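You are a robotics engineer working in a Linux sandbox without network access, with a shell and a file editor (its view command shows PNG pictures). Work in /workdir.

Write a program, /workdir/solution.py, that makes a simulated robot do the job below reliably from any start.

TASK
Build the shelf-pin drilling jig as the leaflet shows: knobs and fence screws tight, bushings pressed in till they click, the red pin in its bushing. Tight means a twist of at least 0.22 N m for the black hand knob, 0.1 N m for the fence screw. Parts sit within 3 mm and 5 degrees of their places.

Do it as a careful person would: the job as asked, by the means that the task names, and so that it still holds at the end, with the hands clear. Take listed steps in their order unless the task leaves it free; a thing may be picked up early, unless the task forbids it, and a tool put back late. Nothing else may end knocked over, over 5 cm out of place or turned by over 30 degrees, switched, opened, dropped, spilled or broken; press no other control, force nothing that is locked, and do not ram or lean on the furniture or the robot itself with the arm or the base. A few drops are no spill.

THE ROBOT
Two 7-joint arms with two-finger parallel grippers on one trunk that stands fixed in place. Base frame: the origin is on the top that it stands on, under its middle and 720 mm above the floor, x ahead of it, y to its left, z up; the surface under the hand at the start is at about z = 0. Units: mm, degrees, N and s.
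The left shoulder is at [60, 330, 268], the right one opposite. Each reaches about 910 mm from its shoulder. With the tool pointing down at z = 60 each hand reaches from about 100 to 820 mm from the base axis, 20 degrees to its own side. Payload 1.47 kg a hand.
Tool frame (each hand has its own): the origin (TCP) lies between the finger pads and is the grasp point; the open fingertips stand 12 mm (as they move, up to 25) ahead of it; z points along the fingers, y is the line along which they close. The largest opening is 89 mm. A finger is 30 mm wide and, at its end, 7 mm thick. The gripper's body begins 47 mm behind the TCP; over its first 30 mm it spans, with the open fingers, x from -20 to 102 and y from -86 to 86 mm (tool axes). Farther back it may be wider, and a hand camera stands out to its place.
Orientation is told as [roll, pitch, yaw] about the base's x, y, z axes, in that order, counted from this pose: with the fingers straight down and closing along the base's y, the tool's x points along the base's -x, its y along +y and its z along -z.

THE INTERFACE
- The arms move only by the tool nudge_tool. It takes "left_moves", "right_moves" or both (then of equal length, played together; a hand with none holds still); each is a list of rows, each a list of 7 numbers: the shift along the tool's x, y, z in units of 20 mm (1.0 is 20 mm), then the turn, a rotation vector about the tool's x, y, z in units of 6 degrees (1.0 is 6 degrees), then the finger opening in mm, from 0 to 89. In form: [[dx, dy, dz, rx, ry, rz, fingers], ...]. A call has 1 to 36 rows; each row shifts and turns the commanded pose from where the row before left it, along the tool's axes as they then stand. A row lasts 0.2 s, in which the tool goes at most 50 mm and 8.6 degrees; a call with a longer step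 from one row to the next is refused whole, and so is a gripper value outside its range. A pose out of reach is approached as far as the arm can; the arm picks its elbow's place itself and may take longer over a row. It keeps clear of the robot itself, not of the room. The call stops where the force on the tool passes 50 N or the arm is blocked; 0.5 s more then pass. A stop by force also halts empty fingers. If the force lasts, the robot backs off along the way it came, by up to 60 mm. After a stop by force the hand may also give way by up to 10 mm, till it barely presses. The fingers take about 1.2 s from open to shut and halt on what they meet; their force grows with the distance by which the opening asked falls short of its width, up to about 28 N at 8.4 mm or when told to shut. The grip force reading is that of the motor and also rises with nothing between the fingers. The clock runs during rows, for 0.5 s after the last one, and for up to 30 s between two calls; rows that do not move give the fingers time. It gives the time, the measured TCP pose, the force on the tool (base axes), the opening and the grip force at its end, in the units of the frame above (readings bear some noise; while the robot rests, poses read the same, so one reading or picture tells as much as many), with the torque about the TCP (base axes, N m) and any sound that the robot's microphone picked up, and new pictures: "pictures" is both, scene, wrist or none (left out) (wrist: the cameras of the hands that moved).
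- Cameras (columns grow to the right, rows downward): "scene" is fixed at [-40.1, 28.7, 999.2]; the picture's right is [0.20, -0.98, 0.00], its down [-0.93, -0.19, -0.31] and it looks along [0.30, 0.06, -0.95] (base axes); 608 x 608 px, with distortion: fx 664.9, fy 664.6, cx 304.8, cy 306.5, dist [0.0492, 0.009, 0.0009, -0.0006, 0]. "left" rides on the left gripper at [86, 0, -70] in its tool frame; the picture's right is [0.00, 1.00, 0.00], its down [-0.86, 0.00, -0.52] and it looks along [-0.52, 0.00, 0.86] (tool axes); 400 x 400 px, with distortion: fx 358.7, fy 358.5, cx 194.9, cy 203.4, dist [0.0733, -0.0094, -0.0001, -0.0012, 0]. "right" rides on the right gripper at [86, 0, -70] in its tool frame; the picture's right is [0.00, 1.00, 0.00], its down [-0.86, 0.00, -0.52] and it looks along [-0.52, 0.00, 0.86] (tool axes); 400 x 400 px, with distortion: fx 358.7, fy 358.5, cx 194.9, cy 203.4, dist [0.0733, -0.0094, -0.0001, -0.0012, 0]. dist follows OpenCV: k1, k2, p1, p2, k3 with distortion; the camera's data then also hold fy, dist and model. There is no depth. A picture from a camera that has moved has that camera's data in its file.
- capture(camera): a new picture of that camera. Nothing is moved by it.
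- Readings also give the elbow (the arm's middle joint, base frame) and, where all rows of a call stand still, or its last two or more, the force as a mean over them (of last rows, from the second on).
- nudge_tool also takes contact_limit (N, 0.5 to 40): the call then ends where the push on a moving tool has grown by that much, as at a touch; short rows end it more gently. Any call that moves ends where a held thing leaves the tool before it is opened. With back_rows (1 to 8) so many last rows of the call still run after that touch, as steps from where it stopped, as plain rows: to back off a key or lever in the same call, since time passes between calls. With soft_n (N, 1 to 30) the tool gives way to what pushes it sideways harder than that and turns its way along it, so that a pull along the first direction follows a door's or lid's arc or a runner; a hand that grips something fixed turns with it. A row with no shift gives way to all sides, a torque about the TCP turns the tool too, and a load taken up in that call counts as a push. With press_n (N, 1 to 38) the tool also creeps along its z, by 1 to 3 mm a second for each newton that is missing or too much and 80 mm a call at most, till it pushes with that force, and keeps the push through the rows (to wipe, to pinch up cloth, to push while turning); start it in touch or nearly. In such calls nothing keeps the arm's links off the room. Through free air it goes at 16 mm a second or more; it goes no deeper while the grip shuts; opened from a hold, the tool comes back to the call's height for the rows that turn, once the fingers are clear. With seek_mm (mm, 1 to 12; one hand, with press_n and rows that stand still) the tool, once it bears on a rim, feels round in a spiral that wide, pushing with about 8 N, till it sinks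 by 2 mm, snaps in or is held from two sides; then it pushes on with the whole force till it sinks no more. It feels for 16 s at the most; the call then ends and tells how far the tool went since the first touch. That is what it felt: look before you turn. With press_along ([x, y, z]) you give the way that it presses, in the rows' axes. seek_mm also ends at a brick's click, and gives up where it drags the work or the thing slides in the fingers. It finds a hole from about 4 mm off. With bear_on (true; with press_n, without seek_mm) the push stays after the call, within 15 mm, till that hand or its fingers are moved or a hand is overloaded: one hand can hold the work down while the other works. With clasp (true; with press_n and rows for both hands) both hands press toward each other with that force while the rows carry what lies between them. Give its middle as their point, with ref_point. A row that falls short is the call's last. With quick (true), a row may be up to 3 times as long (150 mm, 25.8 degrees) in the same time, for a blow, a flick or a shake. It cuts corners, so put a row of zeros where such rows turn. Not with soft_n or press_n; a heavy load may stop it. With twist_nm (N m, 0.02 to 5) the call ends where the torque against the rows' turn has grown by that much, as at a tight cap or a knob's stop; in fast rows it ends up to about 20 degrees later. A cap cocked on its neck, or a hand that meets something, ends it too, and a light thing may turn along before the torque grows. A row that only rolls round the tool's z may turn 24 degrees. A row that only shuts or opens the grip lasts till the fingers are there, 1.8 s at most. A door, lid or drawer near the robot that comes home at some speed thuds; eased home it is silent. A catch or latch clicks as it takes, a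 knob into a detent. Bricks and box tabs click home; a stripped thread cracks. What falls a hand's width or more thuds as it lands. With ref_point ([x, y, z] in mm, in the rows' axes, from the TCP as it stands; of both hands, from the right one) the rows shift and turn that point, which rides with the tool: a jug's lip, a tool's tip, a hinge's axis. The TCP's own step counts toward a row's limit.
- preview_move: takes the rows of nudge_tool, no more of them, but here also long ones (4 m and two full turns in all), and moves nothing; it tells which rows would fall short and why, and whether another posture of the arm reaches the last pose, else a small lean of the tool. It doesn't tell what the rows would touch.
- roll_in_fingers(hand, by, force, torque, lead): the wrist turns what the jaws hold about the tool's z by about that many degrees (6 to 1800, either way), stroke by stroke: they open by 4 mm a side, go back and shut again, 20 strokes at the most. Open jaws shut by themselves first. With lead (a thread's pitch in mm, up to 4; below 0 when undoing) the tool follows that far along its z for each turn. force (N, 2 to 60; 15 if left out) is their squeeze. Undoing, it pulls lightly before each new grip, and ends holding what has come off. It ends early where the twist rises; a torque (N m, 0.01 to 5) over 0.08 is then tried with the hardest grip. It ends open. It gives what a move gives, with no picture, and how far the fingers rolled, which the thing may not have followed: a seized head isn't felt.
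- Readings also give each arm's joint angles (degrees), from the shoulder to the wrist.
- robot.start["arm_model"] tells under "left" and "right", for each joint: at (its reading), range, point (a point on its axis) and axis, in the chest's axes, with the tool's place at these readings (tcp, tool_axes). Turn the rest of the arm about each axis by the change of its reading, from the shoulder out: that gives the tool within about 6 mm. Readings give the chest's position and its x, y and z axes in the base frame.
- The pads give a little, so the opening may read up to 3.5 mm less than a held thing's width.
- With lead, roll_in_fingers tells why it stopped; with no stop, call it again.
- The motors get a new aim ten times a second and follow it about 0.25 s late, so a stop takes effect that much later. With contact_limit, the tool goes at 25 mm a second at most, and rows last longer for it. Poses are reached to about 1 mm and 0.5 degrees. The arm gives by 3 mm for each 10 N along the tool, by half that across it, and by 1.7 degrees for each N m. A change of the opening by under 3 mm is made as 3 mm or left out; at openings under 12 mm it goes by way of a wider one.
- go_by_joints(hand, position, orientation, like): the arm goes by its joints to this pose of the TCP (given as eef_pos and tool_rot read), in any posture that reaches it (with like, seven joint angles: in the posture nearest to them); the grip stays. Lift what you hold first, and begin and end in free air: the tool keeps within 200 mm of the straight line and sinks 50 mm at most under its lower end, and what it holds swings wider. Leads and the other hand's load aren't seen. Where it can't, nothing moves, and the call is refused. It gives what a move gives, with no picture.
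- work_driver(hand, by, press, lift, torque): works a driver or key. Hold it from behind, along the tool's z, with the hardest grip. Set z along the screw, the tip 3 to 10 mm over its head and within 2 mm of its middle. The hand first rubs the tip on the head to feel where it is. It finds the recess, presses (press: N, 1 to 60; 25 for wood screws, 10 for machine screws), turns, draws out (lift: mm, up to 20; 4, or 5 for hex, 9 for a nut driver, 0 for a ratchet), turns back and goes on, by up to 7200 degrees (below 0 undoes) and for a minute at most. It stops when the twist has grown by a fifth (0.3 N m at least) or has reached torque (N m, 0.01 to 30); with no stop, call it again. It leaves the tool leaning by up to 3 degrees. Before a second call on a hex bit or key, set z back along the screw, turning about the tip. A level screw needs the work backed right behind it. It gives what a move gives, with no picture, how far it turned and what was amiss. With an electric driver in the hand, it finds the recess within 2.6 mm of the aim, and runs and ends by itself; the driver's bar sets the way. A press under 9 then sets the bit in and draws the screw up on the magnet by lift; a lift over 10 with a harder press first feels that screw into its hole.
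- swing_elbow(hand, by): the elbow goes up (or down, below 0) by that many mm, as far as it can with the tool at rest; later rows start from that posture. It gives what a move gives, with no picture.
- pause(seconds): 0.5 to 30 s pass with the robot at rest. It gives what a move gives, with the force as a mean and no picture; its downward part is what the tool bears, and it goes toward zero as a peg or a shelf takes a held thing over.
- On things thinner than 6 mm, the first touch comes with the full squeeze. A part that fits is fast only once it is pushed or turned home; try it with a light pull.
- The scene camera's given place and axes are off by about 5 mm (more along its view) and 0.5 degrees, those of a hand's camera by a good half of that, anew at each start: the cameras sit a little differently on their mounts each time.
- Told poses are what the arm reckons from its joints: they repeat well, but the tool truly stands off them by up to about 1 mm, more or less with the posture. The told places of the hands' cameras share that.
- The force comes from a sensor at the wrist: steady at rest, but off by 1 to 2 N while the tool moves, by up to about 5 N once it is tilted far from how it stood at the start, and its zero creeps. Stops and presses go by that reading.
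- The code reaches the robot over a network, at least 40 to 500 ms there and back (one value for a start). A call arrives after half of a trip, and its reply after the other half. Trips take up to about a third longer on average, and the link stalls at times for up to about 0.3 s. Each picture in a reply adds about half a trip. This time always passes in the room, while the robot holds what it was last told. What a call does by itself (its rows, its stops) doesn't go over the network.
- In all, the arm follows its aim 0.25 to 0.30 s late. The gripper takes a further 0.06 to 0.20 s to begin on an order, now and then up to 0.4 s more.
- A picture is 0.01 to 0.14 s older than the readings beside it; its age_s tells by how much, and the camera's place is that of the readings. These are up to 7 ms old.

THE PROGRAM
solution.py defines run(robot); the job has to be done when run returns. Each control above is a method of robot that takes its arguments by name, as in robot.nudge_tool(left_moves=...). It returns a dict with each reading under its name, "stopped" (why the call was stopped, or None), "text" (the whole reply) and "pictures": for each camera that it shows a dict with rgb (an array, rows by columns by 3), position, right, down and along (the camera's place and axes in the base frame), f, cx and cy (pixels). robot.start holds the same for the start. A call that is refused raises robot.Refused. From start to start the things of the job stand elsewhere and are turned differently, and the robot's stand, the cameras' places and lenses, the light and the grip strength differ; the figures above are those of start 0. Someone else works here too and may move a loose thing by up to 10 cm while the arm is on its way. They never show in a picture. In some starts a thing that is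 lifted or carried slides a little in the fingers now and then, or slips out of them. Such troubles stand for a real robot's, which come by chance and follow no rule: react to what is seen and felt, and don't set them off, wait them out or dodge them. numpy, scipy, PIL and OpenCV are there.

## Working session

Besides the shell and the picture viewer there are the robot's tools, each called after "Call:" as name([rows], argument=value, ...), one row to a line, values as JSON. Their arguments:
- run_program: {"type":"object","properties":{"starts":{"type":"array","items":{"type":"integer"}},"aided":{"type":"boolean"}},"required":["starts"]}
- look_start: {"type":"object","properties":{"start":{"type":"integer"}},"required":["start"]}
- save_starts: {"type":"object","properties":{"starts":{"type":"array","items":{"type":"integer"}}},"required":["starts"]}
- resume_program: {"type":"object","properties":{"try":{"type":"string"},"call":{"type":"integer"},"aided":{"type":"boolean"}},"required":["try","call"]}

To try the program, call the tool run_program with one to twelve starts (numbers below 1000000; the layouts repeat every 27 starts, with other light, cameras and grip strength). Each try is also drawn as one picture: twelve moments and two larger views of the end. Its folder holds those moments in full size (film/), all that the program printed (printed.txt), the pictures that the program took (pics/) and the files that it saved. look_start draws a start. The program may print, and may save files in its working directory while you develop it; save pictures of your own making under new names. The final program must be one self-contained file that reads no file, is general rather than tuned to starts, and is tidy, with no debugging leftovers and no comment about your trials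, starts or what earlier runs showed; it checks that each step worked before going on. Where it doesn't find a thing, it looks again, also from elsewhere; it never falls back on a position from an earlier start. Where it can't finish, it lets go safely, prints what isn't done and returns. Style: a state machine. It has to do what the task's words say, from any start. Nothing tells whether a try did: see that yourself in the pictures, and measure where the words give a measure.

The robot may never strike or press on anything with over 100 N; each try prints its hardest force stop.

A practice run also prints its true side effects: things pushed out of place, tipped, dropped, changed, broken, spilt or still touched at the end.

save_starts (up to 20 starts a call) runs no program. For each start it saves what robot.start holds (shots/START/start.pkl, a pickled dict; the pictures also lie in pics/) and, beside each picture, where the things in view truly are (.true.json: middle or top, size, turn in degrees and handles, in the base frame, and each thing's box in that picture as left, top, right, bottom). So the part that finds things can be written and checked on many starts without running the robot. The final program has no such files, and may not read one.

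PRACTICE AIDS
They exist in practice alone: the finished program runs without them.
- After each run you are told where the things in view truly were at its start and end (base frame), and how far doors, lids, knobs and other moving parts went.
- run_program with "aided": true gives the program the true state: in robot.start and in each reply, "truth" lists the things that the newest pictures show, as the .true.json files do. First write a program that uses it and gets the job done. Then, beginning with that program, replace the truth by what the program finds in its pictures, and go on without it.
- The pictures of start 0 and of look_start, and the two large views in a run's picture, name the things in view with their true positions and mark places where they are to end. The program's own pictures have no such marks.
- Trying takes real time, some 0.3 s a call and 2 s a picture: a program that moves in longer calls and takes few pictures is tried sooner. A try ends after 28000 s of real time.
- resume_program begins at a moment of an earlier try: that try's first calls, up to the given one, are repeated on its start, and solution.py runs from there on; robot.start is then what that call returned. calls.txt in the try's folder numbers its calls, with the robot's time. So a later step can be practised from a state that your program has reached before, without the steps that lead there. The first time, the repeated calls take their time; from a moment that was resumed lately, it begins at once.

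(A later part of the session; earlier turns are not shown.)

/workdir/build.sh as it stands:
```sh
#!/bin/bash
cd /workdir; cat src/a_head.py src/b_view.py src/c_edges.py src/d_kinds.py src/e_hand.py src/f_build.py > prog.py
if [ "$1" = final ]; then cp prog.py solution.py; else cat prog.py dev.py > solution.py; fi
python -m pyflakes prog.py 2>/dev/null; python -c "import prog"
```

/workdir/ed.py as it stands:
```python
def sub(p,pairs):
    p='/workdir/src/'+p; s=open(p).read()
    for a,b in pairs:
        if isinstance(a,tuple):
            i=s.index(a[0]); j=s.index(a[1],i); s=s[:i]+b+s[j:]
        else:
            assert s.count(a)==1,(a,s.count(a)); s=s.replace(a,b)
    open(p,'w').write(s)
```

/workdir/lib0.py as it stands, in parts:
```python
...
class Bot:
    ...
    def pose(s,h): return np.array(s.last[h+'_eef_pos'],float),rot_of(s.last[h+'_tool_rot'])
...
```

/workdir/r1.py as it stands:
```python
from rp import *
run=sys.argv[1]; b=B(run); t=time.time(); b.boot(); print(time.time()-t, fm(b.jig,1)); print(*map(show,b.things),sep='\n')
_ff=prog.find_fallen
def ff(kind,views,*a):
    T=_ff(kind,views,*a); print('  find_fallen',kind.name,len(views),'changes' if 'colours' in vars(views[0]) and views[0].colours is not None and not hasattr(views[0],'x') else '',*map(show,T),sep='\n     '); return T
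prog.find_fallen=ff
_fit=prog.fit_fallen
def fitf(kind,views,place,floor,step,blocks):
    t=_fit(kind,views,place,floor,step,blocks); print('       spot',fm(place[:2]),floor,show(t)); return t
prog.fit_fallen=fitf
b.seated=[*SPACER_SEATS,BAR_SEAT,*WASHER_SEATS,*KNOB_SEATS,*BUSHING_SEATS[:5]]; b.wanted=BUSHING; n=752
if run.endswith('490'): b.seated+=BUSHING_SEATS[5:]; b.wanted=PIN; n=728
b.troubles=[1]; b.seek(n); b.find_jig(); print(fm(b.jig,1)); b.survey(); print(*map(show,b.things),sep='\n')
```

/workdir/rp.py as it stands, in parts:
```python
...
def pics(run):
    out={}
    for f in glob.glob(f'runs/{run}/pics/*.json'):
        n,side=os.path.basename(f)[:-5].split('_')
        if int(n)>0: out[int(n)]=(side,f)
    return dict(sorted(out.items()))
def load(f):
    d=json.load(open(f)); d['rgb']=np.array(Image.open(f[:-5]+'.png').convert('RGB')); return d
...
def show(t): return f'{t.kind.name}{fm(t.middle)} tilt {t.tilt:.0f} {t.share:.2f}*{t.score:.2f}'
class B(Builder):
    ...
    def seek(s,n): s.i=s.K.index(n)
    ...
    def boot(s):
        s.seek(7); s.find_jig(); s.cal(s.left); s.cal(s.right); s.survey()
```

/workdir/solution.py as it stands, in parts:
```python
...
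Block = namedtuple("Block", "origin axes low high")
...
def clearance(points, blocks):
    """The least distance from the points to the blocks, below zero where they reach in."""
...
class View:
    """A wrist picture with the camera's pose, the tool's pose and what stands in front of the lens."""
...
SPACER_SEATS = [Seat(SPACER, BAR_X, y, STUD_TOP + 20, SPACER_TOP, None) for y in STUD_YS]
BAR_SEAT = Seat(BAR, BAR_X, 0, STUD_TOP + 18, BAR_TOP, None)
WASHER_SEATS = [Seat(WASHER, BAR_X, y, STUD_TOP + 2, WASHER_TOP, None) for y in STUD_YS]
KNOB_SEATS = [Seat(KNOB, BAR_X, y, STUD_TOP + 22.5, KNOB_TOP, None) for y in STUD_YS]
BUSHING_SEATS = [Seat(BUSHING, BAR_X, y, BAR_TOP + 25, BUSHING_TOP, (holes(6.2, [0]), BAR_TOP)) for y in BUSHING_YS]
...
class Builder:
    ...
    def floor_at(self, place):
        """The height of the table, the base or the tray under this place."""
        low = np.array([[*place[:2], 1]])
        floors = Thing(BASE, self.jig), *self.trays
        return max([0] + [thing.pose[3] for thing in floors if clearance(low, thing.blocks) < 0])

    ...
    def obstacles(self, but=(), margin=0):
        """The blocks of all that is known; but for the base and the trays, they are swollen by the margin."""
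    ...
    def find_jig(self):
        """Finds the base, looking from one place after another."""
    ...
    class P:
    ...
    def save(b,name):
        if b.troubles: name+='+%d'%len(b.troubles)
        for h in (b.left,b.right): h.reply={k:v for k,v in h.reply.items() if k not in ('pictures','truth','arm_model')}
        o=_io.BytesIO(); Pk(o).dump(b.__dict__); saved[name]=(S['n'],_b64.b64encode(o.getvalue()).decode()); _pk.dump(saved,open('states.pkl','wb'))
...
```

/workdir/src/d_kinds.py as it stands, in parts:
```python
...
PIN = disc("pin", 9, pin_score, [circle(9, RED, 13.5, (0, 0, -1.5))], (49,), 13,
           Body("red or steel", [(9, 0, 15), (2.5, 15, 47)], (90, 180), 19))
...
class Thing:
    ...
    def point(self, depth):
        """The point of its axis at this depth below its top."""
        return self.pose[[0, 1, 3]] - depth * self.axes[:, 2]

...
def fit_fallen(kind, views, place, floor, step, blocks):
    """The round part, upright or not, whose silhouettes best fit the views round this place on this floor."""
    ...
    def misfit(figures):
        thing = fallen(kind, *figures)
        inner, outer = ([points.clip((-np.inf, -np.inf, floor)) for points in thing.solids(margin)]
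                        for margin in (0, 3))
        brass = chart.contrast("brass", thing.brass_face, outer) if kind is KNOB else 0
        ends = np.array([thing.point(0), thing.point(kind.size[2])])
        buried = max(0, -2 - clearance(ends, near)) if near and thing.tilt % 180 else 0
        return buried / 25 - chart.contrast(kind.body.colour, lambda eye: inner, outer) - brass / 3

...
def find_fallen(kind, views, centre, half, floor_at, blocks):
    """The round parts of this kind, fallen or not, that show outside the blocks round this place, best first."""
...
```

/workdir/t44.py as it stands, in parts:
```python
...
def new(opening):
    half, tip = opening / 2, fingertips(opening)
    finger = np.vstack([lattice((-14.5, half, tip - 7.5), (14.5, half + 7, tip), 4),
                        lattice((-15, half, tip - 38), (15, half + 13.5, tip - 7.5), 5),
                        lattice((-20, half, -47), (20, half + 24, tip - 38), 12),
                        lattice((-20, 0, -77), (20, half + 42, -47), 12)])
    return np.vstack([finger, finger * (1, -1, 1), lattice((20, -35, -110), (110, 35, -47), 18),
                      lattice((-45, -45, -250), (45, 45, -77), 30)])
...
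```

```bash
cd /workdir; grep -v "look\|fit \|^#" runs/090_start490/trace.txt | cut -c1-170 | tail -40; grep "^#" runs/090_start490/trace.txt | grep "pinch\|lift\|STOP" | cut -c1-200 | head -30
```

```text
   cal [0.9 1.2 -4.0] [-0.2 -0.4 -0.0] [0.74 -0.06 0.00] [-0.00 38.33 103.56]
   cal [1.2 3.5 -3.4] [0.0 0.2 -0.3] [0.47 0.11 0.00] [-0.01 38.03 104.07]
   find fence [13, 14] [396.3 7.9 3.8 20.0] 1.00*0.68 [173.0 -30.2 -1.8 20.0] 0.98*0.39 [443.3 -14.8 0.7 20.0] 0.54*0.67
   find pin [19, 20]
   find screw [19, 20] [255.4 -243.7 0.0 38.0] 0.95*0.78 [255.4 -193.6 0.0 38.0] 0.77*0.80
   find driver [19, 20] [353.7 -254.4 37.9 226.0] 0.56*0.93
   find pin [10, 11, 12, 13, 14, 15, 16, 17, 18, 19, 20, 21, 22, 23] [471.4 104.2 0.0 49.0] 0.48*0.66 [195.5 146.3 0.0 49.0] 0.50*0.51
   fallen pin  [211.9 177.6 23.5] head 40 tilt 180 q 0.55
   find pin [24, 25, 26, 27]
   fallen pin  [200.3 188.5 9.0] head 323 tilt 90 q 0.63
   fallen pin [24, 25, 26, 27] [201.0 188.8 9.0] head 322 tilt 90 q 0.62
   find pin [28, 29, 30, 31]
   fallen pin  [108.8 92.3 9.0] head 296 tilt 90 q 0.78
   fallen pin [28, 29, 30, 31] [108.9 92.0 9.0] head 297 tilt 90 q 0.79
== withdraw call 128 t 1684.9
#70 1542 l pinch.settle [200.6 180.5 114.6] [0.1 0.2 -98.6] F[-0.4 0.0 -1.0] Tz0.01 w 56.0 J[72 -30 -29]  
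#71 1542 l pinch.settle [199.5 179.4 113.4] [0.1 0.3 -98.6] F[-0.4 0.1 -0.8] Tz0.01 w 56.0 J[72 -30 -29]  
#72 1543 l pinch.settle [199.4 180.3 113.7] [0.2 -0.3 -98.6] F[-0.4 0.1 -0.6] Tz0.01 w 56.0 J[71 -30 -29]  
#73 1544 l pinch.settle [200.7 180.6 113.6] [-0.2 -0.4 -98.0] F[-0.5 0.0 -0.8] Tz0.01 w 56.0 J[71 -31 -29]  
#74 1552 l pinch.slide [200.3 180.2 41.7] [-0.3 -0.4 -98.1] F[-0.6 0.2 -0.8] Tz0.01 w 56.0 J[70 -38 -37]  
#75 1555 l pinch.slide [200.6 180.1 24.3] [-0.3 -0.4 -98.0] F[-0.8 -0.2 -0.9] Tz0.01 w 56.0 J[70 -39 -38]  
#76 1557 l pinch.grip [200.2 180.2 24.2] [-0.3 0.0 -98.1] F[-0.7 -0.3 -0.2] Tz0.00 w 47.2 J[71 -40 -39]  
#77 1559 l lift.slide [200.3 179.8 49.3] [-0.3 0.0 -98.1] F[-0.7 -0.1 -1.4] Tz-0.01 w 47.2 J[70 -37 -36]  
#81 1571 l set_down.slide [107.6 90.3 24.2] [-0.2 -0.2 -149.7] F[-0.5 -0.2 -0.5] Tz-0.01 w 47.2 J[105 -35 -25]  STOP stopped in row 26 (left hand): the force on the tool changed by as much as was aske
#96 1609 l pinch.settle [105.2 101.2 53.3] [0.0 -0.2 -62.3] F[-0.3 -0.1 -0.3] Tz0.00 w 16.1 J[99 -29 -25]  
#97 1610 l pinch.settle [105.2 101.2 53.1] [-0.3 0.4 -62.3] F[-0.4 -0.1 -0.6] Tz0.00 w 16.1 J[100 -29 -24]  
#98 1611 l pinch.settle [105.0 101.4 53.1] [0.1 -0.2 -62.3] F[-0.6 -0.2 -0.7] Tz0.00 w 16.1 J[99 -28 -25]  
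#99 1612 l pinch.settle [103.8 102.3 53.3] [0.1 -0.2 -62.3] F[-0.6 0.3 -0.6] Tz0.00 w 16.1 J[99 -28 -25]  
#100 1615 l pinch.slide [104.0 102.1 28.7] [0.1 -0.2 -62.3] F[-0.6 0.0 -0.7] Tz0.00 w 16.1 J[100 -30 -26]  
#101 1617 l pinch.grip [104.0 102.2 28.6] [0.1 -0.2 -62.8] F[-0.5 0.2 -0.7] Tz0.00 w 4.9 J[100 -30 -26]  
#102 1619 l lift.slide [104.1 101.4 53.6] [0.1 0.1 -62.8] F[-0.4 0.0 -0.5] Tz-0.01 w 4.9 J[100 -28 -25]  
#123 1680 r insert.slide [199.9 93.5 94.1] [0.1 0.1 -92.1] F[-0.2 0.3 1.2] Tz0.04 w 17.5 J[54 18 -4]  STOP stopped in row 10 (right hand): the force on the tool changed by as much as was asked; the co
```

```bash
cd /workdir && python - <<'E'
from ed import sub
sub('d_kinds.py',[('''        ends = np.array([thing.point(0), thing.point(kind.size[2])])
        buried = max(0, -2 - clearance(ends, near)) if near and thing.tilt % 180 else 0
''','''        axis = np.linspace(thing.point(0), thing.point(kind.size[2]), 6)
        buried = max(0, -2 - clearance(axis, near)) if thing.tilt % 180 else 0
''')])
E
./build.sh final; cat > r6.py <<'E'
from rp import *
run='089_start490'; b=B(run); b.boot(); b.seated=[*SPACER_SEATS,BAR_SEAT,*WASHER_SEATS,*KNOB_SEATS,*BUSHING_SEATS]; b.things=b.trays; b.seek(728); b.find_jig()
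V={v['n']:v for v in pickle.load(open('runs/090_start490/views.pkl','rb'))}; P=list(pics('090_start490').values()); P=P[len(P)-len(V):]
for ns,at in (((24,25,26,27),(212,177)),((28,29,30,31),(110,95))):
    vs=[View(load(P[n-1][1]),V[n]['cor'],V[n]['tcp'],V[n]['tool'],[Block(*x) for x in V[n]['blocks']]) for n in ns]; masks=b.obstacles([],1.5); t0=time.time()
    for s in find_fallen(PIN,vs,at,30,b.floor_at,masks)[:1]:
        t=fit_fallen(PIN,vs,s.middle,b.floor_at(s.middle),0.5,masks); print(show(s),s.pose[2],show(t),t.pose[2],time.time()-t0)
E
(python r6.py > /tmp/a.txt 2>&1 & python r1.py 089_start482 > /tmp/b.txt 2>&1; wait); cat /tmp/a.txt; tail -1 /tmp/b.txt; diff final_089.py solution.py; awk 'length>120' solution.py; python -c "import solution"
```

```text
pin[212 178 24] tilt 180 1.00*0.58 60.0 pin[197 182 9] tilt 90 1.00*0.78 347.38139353256986 0.8108739852905273
pin[109 92 9] tilt 90 1.00*0.78 297.0133819672818 pin[109 92 9] tilt 90 1.00*0.78 296.88361567700093 0.7428390979766846
bushing[380 205 13] tilt 180 1.00*0.63
179c179,181
<         is_steel = other * ramp(warmth, 0.16, 0.09) * ramp(green, 0.12, 0.22)
---
>         tint = lead(green, red) + lead(green, blue)
>         mirrors_table = ramp(tint / max(np.average(tint, weights=is_table + 1e-6), 0.1), 0.65, 0.35) * is_table
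>         is_steel = (other + mirrors_table) * ramp(warmth, 0.16, 0.09) * ramp(green, 0.12, 0.22)
614a617
>     near = [block for block in blocks if clearance(middle, [block]) < kind.size[2]]
621c624,626
<         return -chart.contrast(kind.body.colour, lambda eye: inner, outer) - brass / 3
---
>         axis = np.linspace(thing.point(0), thing.point(kind.size[2]), 6)
>         buried = max(0, -2 - clearance(axis, near)) if thing.tilt % 180 else 0
>         return buried / 25 - chart.contrast(kind.body.colour, lambda eye: inner, outer) - brass / 3
634a640,642
>         if tilt % 180:
>             guesses.append(min(((*spot((*place[:2], heading), -kind.size[2] / 3, 0), choice[0][2], heading, tilt)
>                                 for heading in range(0, 360, 20)), key=misfit))
656,657c664,665
<         spots += [(value, pose, floor) for pose, value in chart.peaks([score], filled / 4, 12, half)
<                   if floor_at(pose) == floor]
---
>         peaks = chart.peaks([score * (chart.count > 0)], filled / 4, 12, half)
>         spots += [(value, pose, floor) for pose, value in peaks if floor_at(pose) == floor]
659c667
<     return sorted((thing for thing in things if thing.score > 0.4), key=lambda thing: -thing.score)
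---
>     return sorted((thing for thing in things if thing.score > 0.3), key=lambda thing: -thing.score)
948c956
< ATTEMPTS = 12
---
> ATTEMPTS = 15
```

```bash
cd /workdir && cp solution.py final_091.py
```

```text
(no output)
```

Call:
run_program(starts=[491,492,493,494,495,496,497,498,499,500])

```text
start 491: the program ran to its end; ended at 1732 s after 925 calls; force stops 0; side effects: none; picture: runs/091_start491/film.png
truly, at the start (base frame, mm): jig base middle [270.0, 60.0, 37.0], turned -90.0 degrees; guide bar middle [380.0, 44.0, 9.0], turned -95.0 degrees; jig fence middle [443.0, 30.0, 10.0], turned -90.0 degrees; jig spacer middle [365.0, 285.0, 10.0], turned -86.0 degrees; fender washer middle [268.0, -183.0, 19.0], turned -83.0 degrees; jig spacer middle [372.0, 380.0, 10.0], turned -69.0 degrees; fender washer middle [254.0, -225.0, 29.0], turned -90.0 degrees; index pin middle [306.0, -245.0, 26.0], turned -90.0 degrees; drill bushing middle [254.0, 365.0, 21.0], turned -90.0 degrees; drill bushing middle [254.0, 315.0, 21.0], turned -90.0 degrees; drill bushing middle [254.0, 265.0, 21.0], turned -90.0 degrees; drill bushing middle [306.0, 365.0, 21.0], turned -90.0 degrees; drill bushing middle [306.0, 315.0, 21.0], turned -90.0 degrees; drill bushing middle [306.0, 265.0, 21.0], turned -90.0 degrees; black hand knob middle [428.0, 290.0, 11.0], turned -97.0 degrees; fence screw middle [306.0, -145.0, 21.0], turned -90.0 degrees
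truly, at the end (base frame, mm): jig base middle [272.0, 60.0, 37.0], turned -92.0 degrees; guide bar middle [250.0, 60.0, 47.0], turned -92.0 degrees; jig fence middle [297.0, 59.0, 24.0], turned -92.0 degrees; index pin middle [252.0, 140.0, 59.0], turned -92.0 degrees; drill bushing middle [247.0, -20.0, 53.0], turned -92.0 degrees; drill bushing middle [248.0, 12.0, 53.0], turned -92.0 degrees; drill bushing middle [250.0, 76.0, 53.0], turned -92.0 degrees; drill bushing middle [249.0, 44.0, 53.0], turned -89.0 degrees; drill bushing middle [252.0, 140.0, 53.0], turned -92.0 degrees; drill bushing middle [251.0, 108.0, 53.0], turned -92.0 degrees; black hand knob middle [254.0, 186.0, 69.0], turned -140.0 degrees; fence screw middle [294.0, -11.0, 21.0], turned -167.0 degrees; black hand knob middle [245.0, -64.0, 69.0], turned -102.0 degrees; fence screw middle [299.0, 129.0, 21.0], turned -165.0 degrees; pressure bar middle [283.0, 520.0, 15.0], turned -90.0 degrees; maple strip middle [280.0, 570.0, 16.0], turned -91.0 degrees
fit spacer 1: the fingers missed the spacer
press in bushing 3: the bushing has slipped from the fingers
press in bushing 3: the bushing has slipped from the fingers
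The jig is built.

start 492: the program ran to its end; ended at 1543 s after 810 calls; force stops 0; side effects: none; picture: runs/091_start492/film.png
truly, at the start (base frame, mm): jig base middle [270.0, 60.0, 37.0], turned -90.0 degrees; guide bar middle [381.0, 76.0, 9.0], turned -96.0 degrees; jig fence middle [456.0, 13.0, 10.0], turned -92.0 degrees; jig spacer middle [451.0, 160.0, 10.0], turned -73.0 degrees; fender washer middle [254.0, -165.0, 29.0], turned -90.0 degrees; jig spacer middle [366.0, 383.0, 10.0], turned -69.0 degrees; fender washer middle [251.0, -244.0, 19.0], turned -89.0 degrees; index pin middle [306.0, -245.0, 26.0], turned -90.0 degrees; drill bushing middle [254.0, 365.0, 21.0], turned -90.0 degrees; drill bushing middle [254.0, 315.0, 21.0], turned -90.0 degrees; drill bushing middle [254.0, 265.0, 21.0], turned -90.0 degrees; drill bushing middle [306.0, 365.0, 21.0], turned -90.0 degrees; drill bushing middle [306.0, 315.0, 21.0], turned -90.0 degrees; drill bushing middle [306.0, 265.0, 21.0], turned -90.0 degrees; black hand knob middle [414.0, 274.0, 11.0], turned -90.0 degrees; fence screw middle [306.0, -145.0, 21.0], turned -90.0 degrees
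truly, at the end (base frame, mm): jig base middle [269.0, 63.0, 37.0], turned -92.0 degrees; guide bar middle [247.0, 63.0, 47.0], turned -92.0 degrees; jig fence middle [294.0, 62.0, 24.0], turned -92.0 degrees; jig spacer middle [251.0, 188.0, 28.0], turned -76.0 degrees; fender washer middle [243.0, -62.0, 57.0], turned -76.0 degrees; fender washer middle [251.0, 188.0, 57.0], turned -46.0 degrees; index pin middle [249.0, 143.0, 59.0], turned -92.0 degrees; drill bushing middle [247.0, 79.0, 53.0], turned -90.0 degrees; drill bushing middle [245.0, -17.0, 53.0], turned -92.0 degrees; drill bushing middle [248.0, 111.0, 53.0], turned -92.0 degrees; drill bushing middle [246.0, 15.0, 53.0], turned -91.0 degrees; drill bushing middle [247.0, 47.0, 53.0], turned -91.0 degrees; drill bushing middle [249.0, 143.0, 53.0], turned -91.0 degrees; black hand knob middle [250.0, 189.0, 69.0], turned -128.0 degrees; fence screw middle [296.0, 132.0, 21.0], turned -168.0 degrees; black hand knob middle [243.0, -61.0, 69.0], turned -124.0 degrees
fit fence 1: the fence has slipped from the fingers
The jig is built.

start 493: the program ran to its end; ended at 1433 s after 763 calls; force stops 1, the hardest at 50 N; side effects: none; picture: runs/091_start493/film.png
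truly, at the start (base frame, mm): jig base middle [270.0, 60.0, 37.0], turned -90.0 degrees; guide bar middle [374.0, 84.0, 9.0], turned -91.0 degrees; jig fence middle [436.0, 5.0, 10.0], turned -81.0 degrees; jig spacer middle [461.0, 176.0, 10.0], turned -96.0 degrees; fender washer middle [254.0, -165.0, 29.0], turned -90.0 degrees; jig spacer middle [371.0, 365.0, 10.0], turned -106.0 degrees; fender washer middle [250.0, -205.0, 19.0], turned -90.0 degrees; index pin middle [306.0, -245.0, 26.0], turned -90.0 degrees; drill bushing middle [254.0, 365.0, 21.0], turned -90.0 degrees; drill bushing middle [254.0, 315.0, 21.0], turned -90.0 degrees; drill bushing middle [254.0, 265.0, 21.0], turned -90.0 degrees; drill bushing middle [306.0, 365.0, 21.0], turned -90.0 degrees; drill bushing middle [306.0, 315.0, 21.0], turned -90.0 degrees; drill bushing middle [306.0, 265.0, 21.0], turned -90.0 degrees; black hand knob middle [375.0, 290.0, 11.0], turned -122.0 degrees; fence screw middle [306.0, -145.0, 21.0], turned -90.0 degrees
truly, at the end (base frame, mm): jig base middle [270.0, 61.0, 37.0], turned -91.0 degrees; guide bar middle [248.0, 61.0, 47.0], turned -91.0 degrees; jig fence middle [295.0, 61.0, 24.0], turned -91.0 degrees; jig spacer middle [250.0, 186.0, 28.0], turned 164.0 degrees; fender washer middle [246.0, -64.0, 57.0], turned -72.0 degrees; fender washer middle [250.0, 186.0, 57.0], turned -40.0 degrees; index pin middle [249.0, 141.0, 59.0], turned -93.0 degrees; drill bushing middle [248.0, 77.0, 53.0], turned -91.0 degrees; drill bushing middle [248.0, 109.0, 53.0], turned -90.0 degrees; drill bushing middle [247.0, -19.0, 53.0], turned -90.0 degrees; drill bushing middle [248.0, 45.0, 53.0], turned -91.0 degrees; drill bushing middle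 [247.0, 13.0, 53.0], turned -92.0 degrees; drill bushing middle [249.0, 141.0, 53.0], turned -91.0 degrees; black hand knob middle [250.0, 187.0, 69.0], turned -167.0 degrees; fence screw middle [296.0, 131.0, 21.0], turned -164.0 degrees; black hand knob middle [246.0, -63.0, 69.0], turned -126.0 degrees
The jig is built.

start 494: the program ran to its end; ended at 1478 s after 809 calls; force stops 0; side effects: none; picture: runs/091_start494/film.png
truly, at the start (base frame, mm): jig base middle [270.0, 60.0, 37.0], turned -90.0 degrees; guide bar middle [385.0, 32.0, 9.0], turned -90.0 degrees; jig fence middle [440.0, 55.0, 10.0], turned -91.0 degrees; jig spacer middle [424.0, 216.0, 10.0], turned -109.0 degrees; fender washer middle [250.0, -181.0, 24.0], turned -101.0 degrees; jig spacer middle [368.0, 292.0, 10.0], turned -116.0 degrees; fender washer middle [254.0, -225.0, 29.0], turned -90.0 degrees; index pin middle [306.0, -245.0, 26.0], turned -90.0 degrees; drill bushing middle [254.0, 365.0, 21.0], turned -90.0 degrees; drill bushing middle [254.0, 315.0, 21.0], turned -90.0 degrees; drill bushing middle [254.0, 265.0, 21.0], turned -90.0 degrees; drill bushing middle [306.0, 365.0, 21.0], turned -90.0 degrees; drill bushing middle [306.0, 315.0, 21.0], turned -90.0 degrees; drill bushing middle [306.0, 265.0, 21.0], turned -90.0 degrees; black hand knob middle [368.0, 221.0, 11.0], turned -91.0 degrees; fence screw middle [306.0, -145.0, 21.0], turned -90.0 degrees
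truly, at the end (base frame, mm): jig base middle [270.0, 55.0, 37.0], turned -91.0 degrees; guide bar middle [248.0, 56.0, 47.0], turned -91.0 degrees; jig fence middle [295.0, 55.0, 24.0], turned -91.0 degrees; index pin middle [249.0, 136.0, 59.0], turned -90.0 degrees; drill bushing middle [248.0, 72.0, 53.0], turned -92.0 degrees; drill bushing middle [246.0, -24.0, 53.0], turned -91.0 degrees; drill bushing middle [248.0, 40.0, 53.0], turned -91.0 degrees; drill bushing middle [247.0, 8.0, 53.0], turned -91.0 degrees; drill bushing middle [249.0, 104.0, 53.0], turned -91.0 degrees; drill bushing middle [250.0, 136.0, 53.0], turned -92.0 degrees; black hand knob middle [245.0, -69.0, 69.0], turned -131.0 degrees; fence screw middle [293.0, -15.0, 21.0], turned -165.0 degrees; black hand knob middle [251.0, 181.0, 69.0], turned -98.0 degrees; fence screw middle [297.0, 125.0, 21.0], turned -168.0 degrees; pressure bar middle [283.0, 520.0, 15.0], turned -90.0 degrees; maple strip middle [280.0, 570.0, 16.0], turned -91.0 degrees
fit spacer 2: the spacer does not go in
The jig is built.

start 495: the program ran to its end; ended at 2080 s after 1050 calls; force stops 0; side effects: none; picture: runs/091_start495/film.png
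truly, at the start (base frame, mm): jig base middle [270.0, 60.0, 37.0], turned -90.0 degrees; guide bar middle [383.0, 44.0, 9.0], turned -95.0 degrees; jig fence middle [446.0, 93.0, 10.0], turned -91.0 degrees; jig spacer middle [365.0, 237.0, 10.0], turned -91.0 degrees; fender washer middle [252.0, -150.0, 24.0], turned -92.0 degrees; jig spacer middle [383.0, 370.0, 10.0], turned -89.0 degrees; fender washer middle [260.0, -240.0, 24.0], turned -85.0 degrees; index pin middle [306.0, -245.0, 26.0], turned -90.0 degrees; drill bushing middle [254.0, 365.0, 21.0], turned -90.0 degrees; drill bushing middle [254.0, 315.0, 21.0], turned -90.0 degrees; drill bushing middle [254.0, 265.0, 21.0], turned -90.0 degrees; drill bushing middle [306.0, 365.0, 21.0], turned -90.0 degrees; drill bushing middle [306.0, 315.0, 21.0], turned -90.0 degrees; drill bushing middle [306.0, 265.0, 21.0], turned -90.0 degrees; black hand knob middle [354.0, 319.0, 11.0], turned -87.0 degrees; fence screw middle [306.0, -145.0, 21.0], turned -90.0 degrees
truly, at the end (base frame, mm): jig base middle [270.0, 54.0, 37.0], turned -91.0 degrees; guide bar middle [248.0, 54.0, 47.0], turned -91.0 degrees; jig fence middle [294.0, 53.0, 24.0], turned -91.0 degrees; index pin middle [249.0, 134.0, 59.0], turned -91.0 degrees; drill bushing middle [247.0, -26.0, 53.0], turned -91.0 degrees; drill bushing middle [247.0, 6.0, 53.0], turned -91.0 degrees; drill bushing middle [248.0, 102.0, 53.0], turned -91.0 degrees; drill bushing middle [248.0, 70.0, 53.0], turned -91.0 degrees; drill bushing middle [248.0, 134.0, 53.0], turned -91.0 degrees; drill bushing middle [247.0, 38.0, 53.0], turned -92.0 degrees; black hand knob middle [245.0, -71.0, 69.0], turned -57.0 degrees; fence screw middle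 [296.0, 123.0, 21.0], turned -165.0 degrees; black hand knob middle [249.0, 179.0, 69.0], turned -129.0 degrees; fence screw middle [293.0, -17.0, 21.0], turned -166.0 degrees; pressure bar middle [283.0, 520.0, 15.0], turned -90.0 degrees; chest side middle [114.0, -661.0, 70.0], turned -90.0 degrees
fit washer 1: the washer is not where it was
fit washer 1: the fingers do not get behind the washer
fit washer 1: the fingers do not get behind the washer
fit washer 1: the fingers do not get behind the washer
fit washer 1: there is no room to push the washer
The jig is built.

start 496: the program ran to its end; ended at 1437 s after 799 calls; force stops 0; side effects: none; picture: runs/091_start496/film.png
truly, at the start (base frame, mm): jig base middle [270.0, 60.0, 37.0], turned -90.0 degrees; guide bar middle [365.0, 46.0, 9.0], turned -90.0 degrees; jig fence middle [426.0, 55.0, 10.0], turned -87.0 degrees; jig spacer middle [373.0, 293.0, 10.0], turned -114.0 degrees; fender washer middle [254.0, -165.0, 29.0], turned -90.0 degrees; jig spacer middle [348.0, 356.0, 10.0], turned -70.0 degrees; fender washer middle [252.0, -208.0, 24.0], turned -99.0 degrees; index pin middle [306.0, -245.0, 26.0], turned -90.0 degrees; drill bushing middle [254.0, 365.0, 21.0], turned -90.0 degrees; drill bushing middle [254.0, 315.0, 21.0], turned -90.0 degrees; drill bushing middle [254.0, 265.0, 21.0], turned -90.0 degrees; drill bushing middle [306.0, 365.0, 21.0], turned -90.0 degrees; drill bushing middle [306.0, 315.0, 21.0], turned -90.0 degrees; drill bushing middle [306.0, 265.0, 21.0], turned -90.0 degrees; black hand knob middle [430.0, 193.0, 11.0], turned -115.0 degrees; fence screw middle [306.0, -145.0, 21.0], turned -90.0 degrees
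truly, at the end (base frame, mm): jig base middle [266.0, 70.0, 37.0], turned -92.0 degrees; guide bar middle [244.0, 70.0, 47.0], turned -92.0 degrees; jig fence middle [291.0, 69.0, 24.0], turned -92.0 degrees; index pin middle [246.0, 150.0, 59.0], turned -92.0 degrees; drill bushing middle [243.0, 22.0, 53.0], turned -91.0 degrees; drill bushing middle [242.0, -10.0, 53.0], turned -92.0 degrees; drill bushing middle [246.0, 150.0, 53.0], turned -92.0 degrees; drill bushing middle [245.0, 118.0, 53.0], turned -92.0 degrees; drill bushing middle [244.0, 54.0, 53.0], turned -92.0 degrees; drill bushing middle [244.0, 86.0, 53.0], turned -92.0 degrees; black hand knob middle [247.0, 196.0, 69.0], turned -151.0 degrees; fence screw middle [293.0, 139.0, 21.0], turned -165.0 degrees; black hand knob middle [240.0, -54.0, 69.0], turned -133.0 degrees; fence screw middle [289.0, -1.0, 21.0], turned -165.0 degrees; pressure bar middle [283.0, 520.0, 15.0], turned -90.0 degrees; maple strip middle [280.0, 570.0, 16.0], turned -91.0 degrees
The jig is built.

start 497: the program ran to its end; ended at 1291 s after 715 calls; force stops 0; side effects: none; picture: runs/091_start497/film.png
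truly, at the start (base frame, mm): jig base middle [270.0, 60.0, 37.0], turned -90.0 degrees; guide bar middle [384.0, 47.0, 9.0], turned -91.0 degrees; jig fence middle [440.0, 77.0, 10.0], turned -92.0 degrees; jig spacer middle [365.0, 276.0, 10.0], turned -98.0 degrees; jig spacer middle [376.0, 334.0, 10.0], turned -87.0 degrees; index pin middle [306.0, -245.0, 26.0], turned -90.0 degrees; drill bushing middle [254.0, 365.0, 21.0], turned -90.0 degrees; drill bushing middle [254.0, 315.0, 21.0], turned -90.0 degrees; drill bushing middle [254.0, 265.0, 21.0], turned -90.0 degrees; drill bushing middle [306.0, 365.0, 21.0], turned -90.0 degrees; drill bushing middle [306.0, 315.0, 21.0], turned -90.0 degrees; drill bushing middle [306.0, 265.0, 21.0], turned -90.0 degrees; black hand knob middle [424.0, 230.0, 11.0], turned -106.0 degrees; fence screw middle [306.0, -145.0, 21.0], turned -90.0 degrees; black hand knob middle [425.0, 399.0, 11.0], turned -91.0 degrees; fence screw middle [306.0, -195.0, 21.0], turned -90.0 degrees
truly, at the end (base frame, mm): jig base middle [273.0, 62.0, 37.0], turned -92.0 degrees; guide bar middle [251.0, 62.0, 47.0], turned -91.0 degrees; jig fence middle [298.0, 61.0, 24.0], turned -92.0 degrees; jig spacer middle [255.0, 187.0, 28.0], turned -40.0 degrees; fender washer middle [254.0, 187.0, 57.0], turned -61.0 degrees; fender washer middle [248.0, -63.0, 57.0], turned -74.0 degrees; index pin middle [253.0, 142.0, 59.0], turned -91.0 degrees; drill bushing middle [251.0, 46.0, 53.0], turned -91.0 degrees; drill bushing middle [250.0, -18.0, 53.0], turned -92.0 degrees; drill bushing middle [250.0, 14.0, 53.0], turned -92.0 degrees; drill bushing middle [252.0, 110.0, 53.0], turned -92.0 degrees; drill bushing middle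 [252.0, 78.0, 53.0], turned -94.0 degrees; drill bushing middle [253.0, 142.0, 53.0], turned -91.0 degrees; black hand knob middle [255.0, 188.0, 69.0], turned -146.0 degrees; fence screw middle [300.0, 131.0, 21.0], turned -167.0 degrees; black hand knob middle [248.0, -62.0, 69.0], turned -123.0 degrees
The jig is built.

start 498: the program ran to its end; ended at 1674 s after 786 calls; force stops 0; side effects: none; picture: runs/091_start498/film.png
truly, at the start (base frame, mm): jig base middle [270.0, 60.0, 37.0], turned -90.0 degrees; guide bar middle [367.0, 69.0, 9.0], turned -89.0 degrees; jig fence middle [429.0, 81.0, 10.0], turned -85.0 degrees; jig spacer middle [355.0, 252.0, 10.0], turned -80.0 degrees; fender washer middle [254.0, -180.0, 25.0], turned -86.0 degrees; jig spacer middle [371.0, 389.0, 10.0], turned -104.0 degrees; fender washer middle [254.0, -225.0, 29.0], turned -90.0 degrees; index pin middle [306.0, -245.0, 26.0], turned -90.0 degrees; drill bushing middle [254.0, 365.0, 21.0], turned -90.0 degrees; drill bushing middle [254.0, 315.0, 21.0], turned -90.0 degrees; drill bushing middle [254.0, 265.0, 21.0], turned -90.0 degrees; drill bushing middle [306.0, 365.0, 21.0], turned -90.0 degrees; drill bushing middle [306.0, 315.0, 21.0], turned -90.0 degrees; drill bushing middle [306.0, 265.0, 21.0], turned -90.0 degrees; black hand knob middle [431.0, 265.0, 11.0], turned -76.0 degrees; black hand knob middle [430.0, 367.0, 11.0], turned -94.0 degrees
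truly, at the end (base frame, mm): jig base middle [264.0, 72.0, 37.0], turned -90.0 degrees; guide bar middle [242.0, 72.0, 47.0], turned -90.0 degrees; jig fence middle [289.0, 73.0, 24.0], turned -90.0 degrees; index pin middle [242.0, 152.0, 59.0], turned -90.0 degrees; drill bushing middle [242.0, 56.0, 53.0], turned -89.0 degrees; drill bushing middle [243.0, -8.0, 53.0], turned -90.0 degrees; drill bushing middle [243.0, 24.0, 53.0], turned -90.0 degrees; drill bushing middle [242.0, 88.0, 53.0], turned -91.0 degrees; drill bushing middle [242.0, 152.0, 53.0], turned -92.0 degrees; drill bushing middle [242.0, 120.0, 53.0], turned -89.0 degrees; black hand knob middle [243.0, -53.0, 69.0], turned -113.0 degrees; fence screw middle [288.0, 143.0, 21.0], turned -164.0 degrees; black hand knob middle [241.0, 197.0, 69.0], turned -127.0 degrees; fence screw middle [290.0, 3.0, 21.0], turned -165.0 degrees; pressure bar middle [283.0, 520.0, 15.0], turned -90.0 degrees; maple strip middle [280.0, 570.0, 16.0], turned -91.0 degrees
truly, parts that move: orange electric screwdriver direction bar slides from -5 (shut) to 5 (open) mm: 5 at the start, 5 to 5 on the way, 5 at the end
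The jig is built.

start 499: the program ran to its end; ended at 1473 s after 843 calls; force stops 0; side effects: none; picture: runs/091_start499/film.png
truly, at the start (base frame, mm): jig base middle [270.0, 60.0, 37.0], turned -90.0 degrees; guide bar middle [372.0, 91.0, 9.0], turned -93.0 degrees; jig fence middle [439.0, 29.0, 10.0], turned -87.0 degrees; jig spacer middle [443.0, 169.0, 10.0], turned -77.0 degrees; fender washer middle [248.0, -184.0, 19.0], turned -92.0 degrees; jig spacer middle [378.0, 269.0, 10.0], turned -63.0 degrees; fender washer middle [261.0, -240.0, 24.0], turned -87.0 degrees; index pin middle [306.0, -245.0, 26.0], turned -90.0 degrees; drill bushing middle [254.0, 365.0, 21.0], turned -90.0 degrees; drill bushing middle [254.0, 315.0, 21.0], turned -90.0 degrees; drill bushing middle [254.0, 265.0, 21.0], turned -90.0 degrees; drill bushing middle [306.0, 365.0, 21.0], turned -90.0 degrees; drill bushing middle [306.0, 315.0, 21.0], turned -90.0 degrees; drill bushing middle [306.0, 265.0, 21.0], turned -90.0 degrees; black hand knob middle [454.0, 254.0, 11.0], turned -112.0 degrees; fence screw middle [306.0, -145.0, 21.0], turned -90.0 degrees
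truly, at the end (base frame, mm): jig base middle [268.0, 63.0, 37.0], turned -91.0 degrees; guide bar middle [246.0, 63.0, 47.0], turned -91.0 degrees; jig fence middle [293.0, 62.0, 24.0], turned -91.0 degrees; index pin middle [247.0, 143.0, 59.0], turned -91.0 degrees; drill bushing middle [245.0, 15.0, 53.0], turned -90.0 degrees; drill bushing middle [245.0, -17.0, 53.0], turned -92.0 degrees; drill bushing middle [246.0, 79.0, 53.0], turned -91.0 degrees; drill bushing middle [246.0, 47.0, 53.0], turned -91.0 degrees; drill bushing middle [247.0, 111.0, 53.0], turned -91.0 degrees; drill bushing middle [247.0, 143.0, 53.0], turned -91.0 degrees; black hand knob middle [248.0, 189.0, 69.0], turned -157.0 degrees; fence screw middle [294.0, 133.0, 21.0], turned -166.0 degrees; black hand knob middle [243.0, -61.0, 69.0], turned -136.0 degrees; fence screw middle [292.0, -7.0, 21.0], turned -165.0 degrees; pressure bar middle [283.0, 520.0, 15.0], turned -90.0 degrees; maple strip middle [280.0, 570.0, 16.0], turned -91.0 degrees
The jig is built.

start 500: the program ran to its end; ended at 1438 s after 748 calls; force stops 0; side effects: none; picture: runs/091_start500/film.png
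truly, at the start (base frame, mm): jig base middle [270.0, 60.0, 37.0], turned -90.0 degrees; guide bar middle [378.0, 57.0, 9.0], turned -95.0 degrees; jig fence middle [455.0, 54.0, 10.0], turned -95.0 degrees; jig spacer middle [352.0, 242.0, 10.0], turned -87.0 degrees; fender washer middle [267.0, -185.0, 19.0], turned -94.0 degrees; jig spacer middle [367.0, 397.0, 10.0], turned -93.0 degrees; fender washer middle [254.0, -225.0, 29.0], turned -90.0 degrees; index pin middle [306.0, -245.0, 26.0], turned -90.0 degrees; drill bushing middle [254.0, 365.0, 21.0], turned -90.0 degrees; drill bushing middle [254.0, 315.0, 21.0], turned -90.0 degrees; drill bushing middle [254.0, 265.0, 21.0], turned -90.0 degrees; drill bushing middle [306.0, 365.0, 21.0], turned -90.0 degrees; drill bushing middle [306.0, 315.0, 21.0], turned -90.0 degrees; drill bushing middle [306.0, 265.0, 21.0], turned -90.0 degrees; black hand knob middle [456.0, 188.0, 11.0], turned -88.0 degrees; fence screw middle [306.0, -145.0, 21.0], turned -90.0 degrees
truly, at the end (base frame, mm): jig base middle [271.0, 60.0, 37.0], turned -96.0 degrees; guide bar middle [249.0, 62.0, 47.0], turned -95.0 degrees; jig fence middle [296.0, 58.0, 24.0], turned -96.0 degrees; index pin middle [256.0, 141.0, 59.0], turned -95.0 degrees; drill bushing middle [251.0, 78.0, 53.0], turned -95.0 degrees; drill bushing middle [254.0, 110.0, 53.0], turned -96.0 degrees; drill bushing middle [256.0, 142.0, 53.0], turned -96.0 degrees; drill bushing middle [248.0, 46.0, 53.0], turned -94.0 degrees; drill bushing middle [242.0, -18.0, 53.0], turned -95.0 degrees; drill bushing middle [245.0, 14.0, 53.0], turned -96.0 degrees; black hand knob middle [237.0, -62.0, 69.0], turned -133.0 degrees; fence screw middle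 [303.0, 128.0, 21.0], turned -169.0 degrees; black hand knob middle [261.0, 187.0, 69.0], turned -96.0 degrees; fence screw middle [289.0, -12.0, 21.0], turned -170.0 degrees; pressure bar middle [283.0, 520.0, 15.0], turned -90.0 degrees; maple strip middle [280.0, 570.0, 16.0], turned -91.0 degrees
The jig is built.
```

```bash
cd /workdir && cmp solution.py final_091.py && ls runs/091_start495/film | tail -4 && python - <<'E'
from PIL import Image
import glob
ims=[]
for s in range(491,501):
    im=Image.open(f'runs/091_start{s}/film.png').convert('RGB'); ims.append(im)
print(ims[0].size)
ims[4].save('m1.png')
E
```

```text
08_1126s.png
09_1389s.png
10_1714s.png
11_2080s.png
(1280, 1000)
```

View /workdir/m1.png

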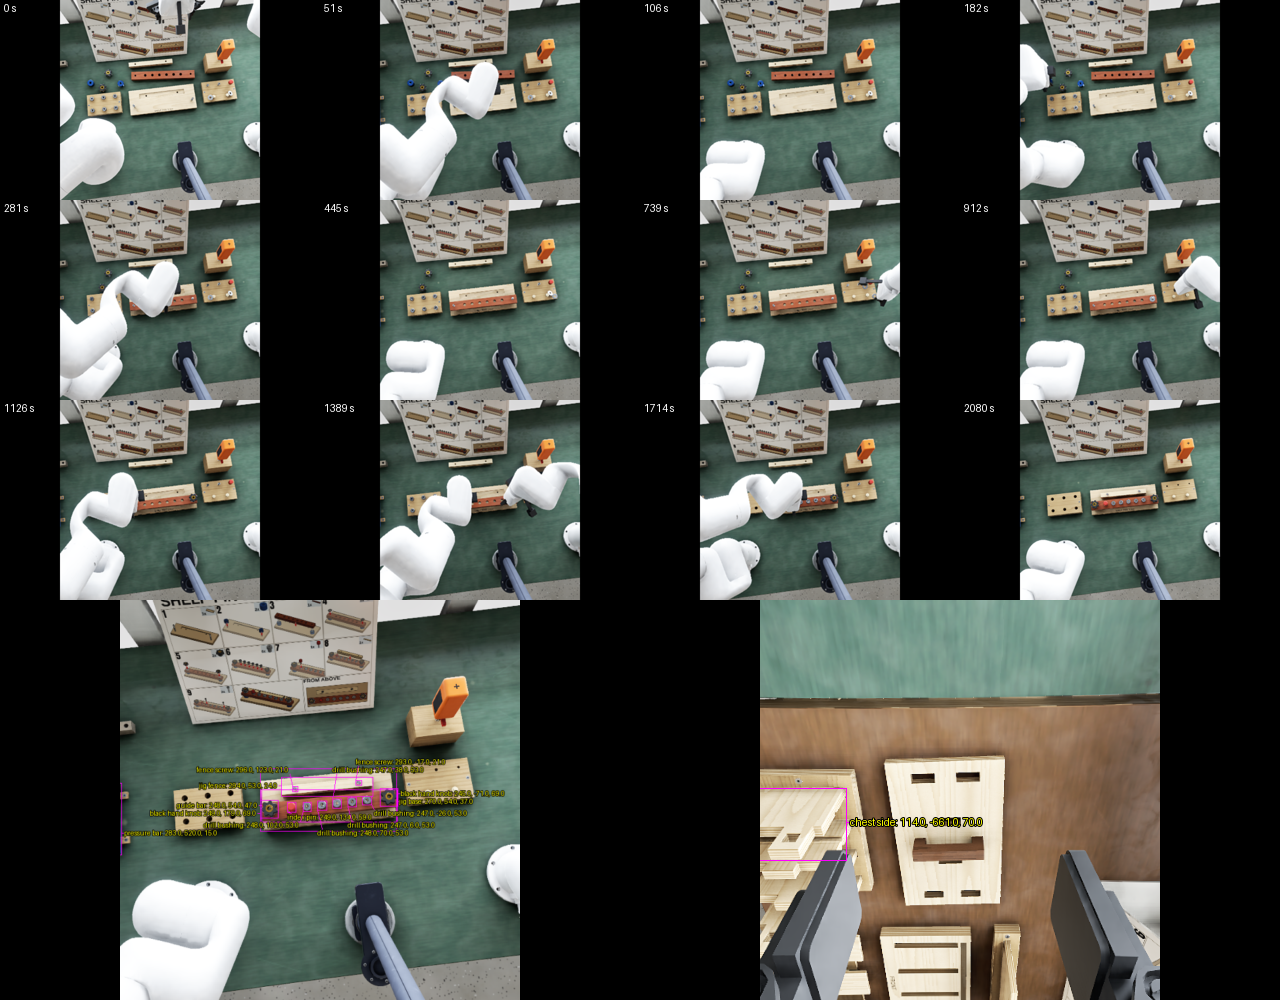

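```bash
cd /workdir && python - <<'E'
from PIL import Image, ImageDraw
import glob
M=Image.new('RGB',(2*800,5*330))
for i,s in enumerate(range(491,501)):
    im=Image.open(sorted(glob.glob(f'runs/091_start{s}/film/*.png'))[-1]).convert('RGB'); w,h=im.size
    import numpy as np
    a=np.array(im).astype(int); m=(a[...,0]>140)&(a[...,0]>a[...,1]*1.6)&(a[...,1]<110); m[:int(h*0.36)]=0; m[:,int(w*0.72):]=0
    ys,xs=np.nonzero(m); cx,cy=np.median(xs),np.median(ys)
    c=im.crop((int(cx-0.36*w),int(cy-0.2*w),int(cx+0.40*w),int(cy+0.1135*w))).resize((800,330),Image.LANCZOS)
    ImageDraw.Draw(c).text((4,4),str(s),fill='yellow'); M.paste(c,(i%2*800,i//2*330))
M.save('m2.png')
E
grep -n "open(\|pickle\|import " solution.py; wc -l solution.py
```

```text
6:from collections import namedtuple
7:from contextlib import suppress
8:from copy import copy
9:from functools import cached_property, partial
10:from operator import itemgetter
12:import cv2
13:import numpy as np
14:from scipy.ndimage import gaussian_filter1d, maximum_filter
15:from scipy.optimize import minimize
16:from scipy.spatial.transform import Rotation
1973 solution.py
```

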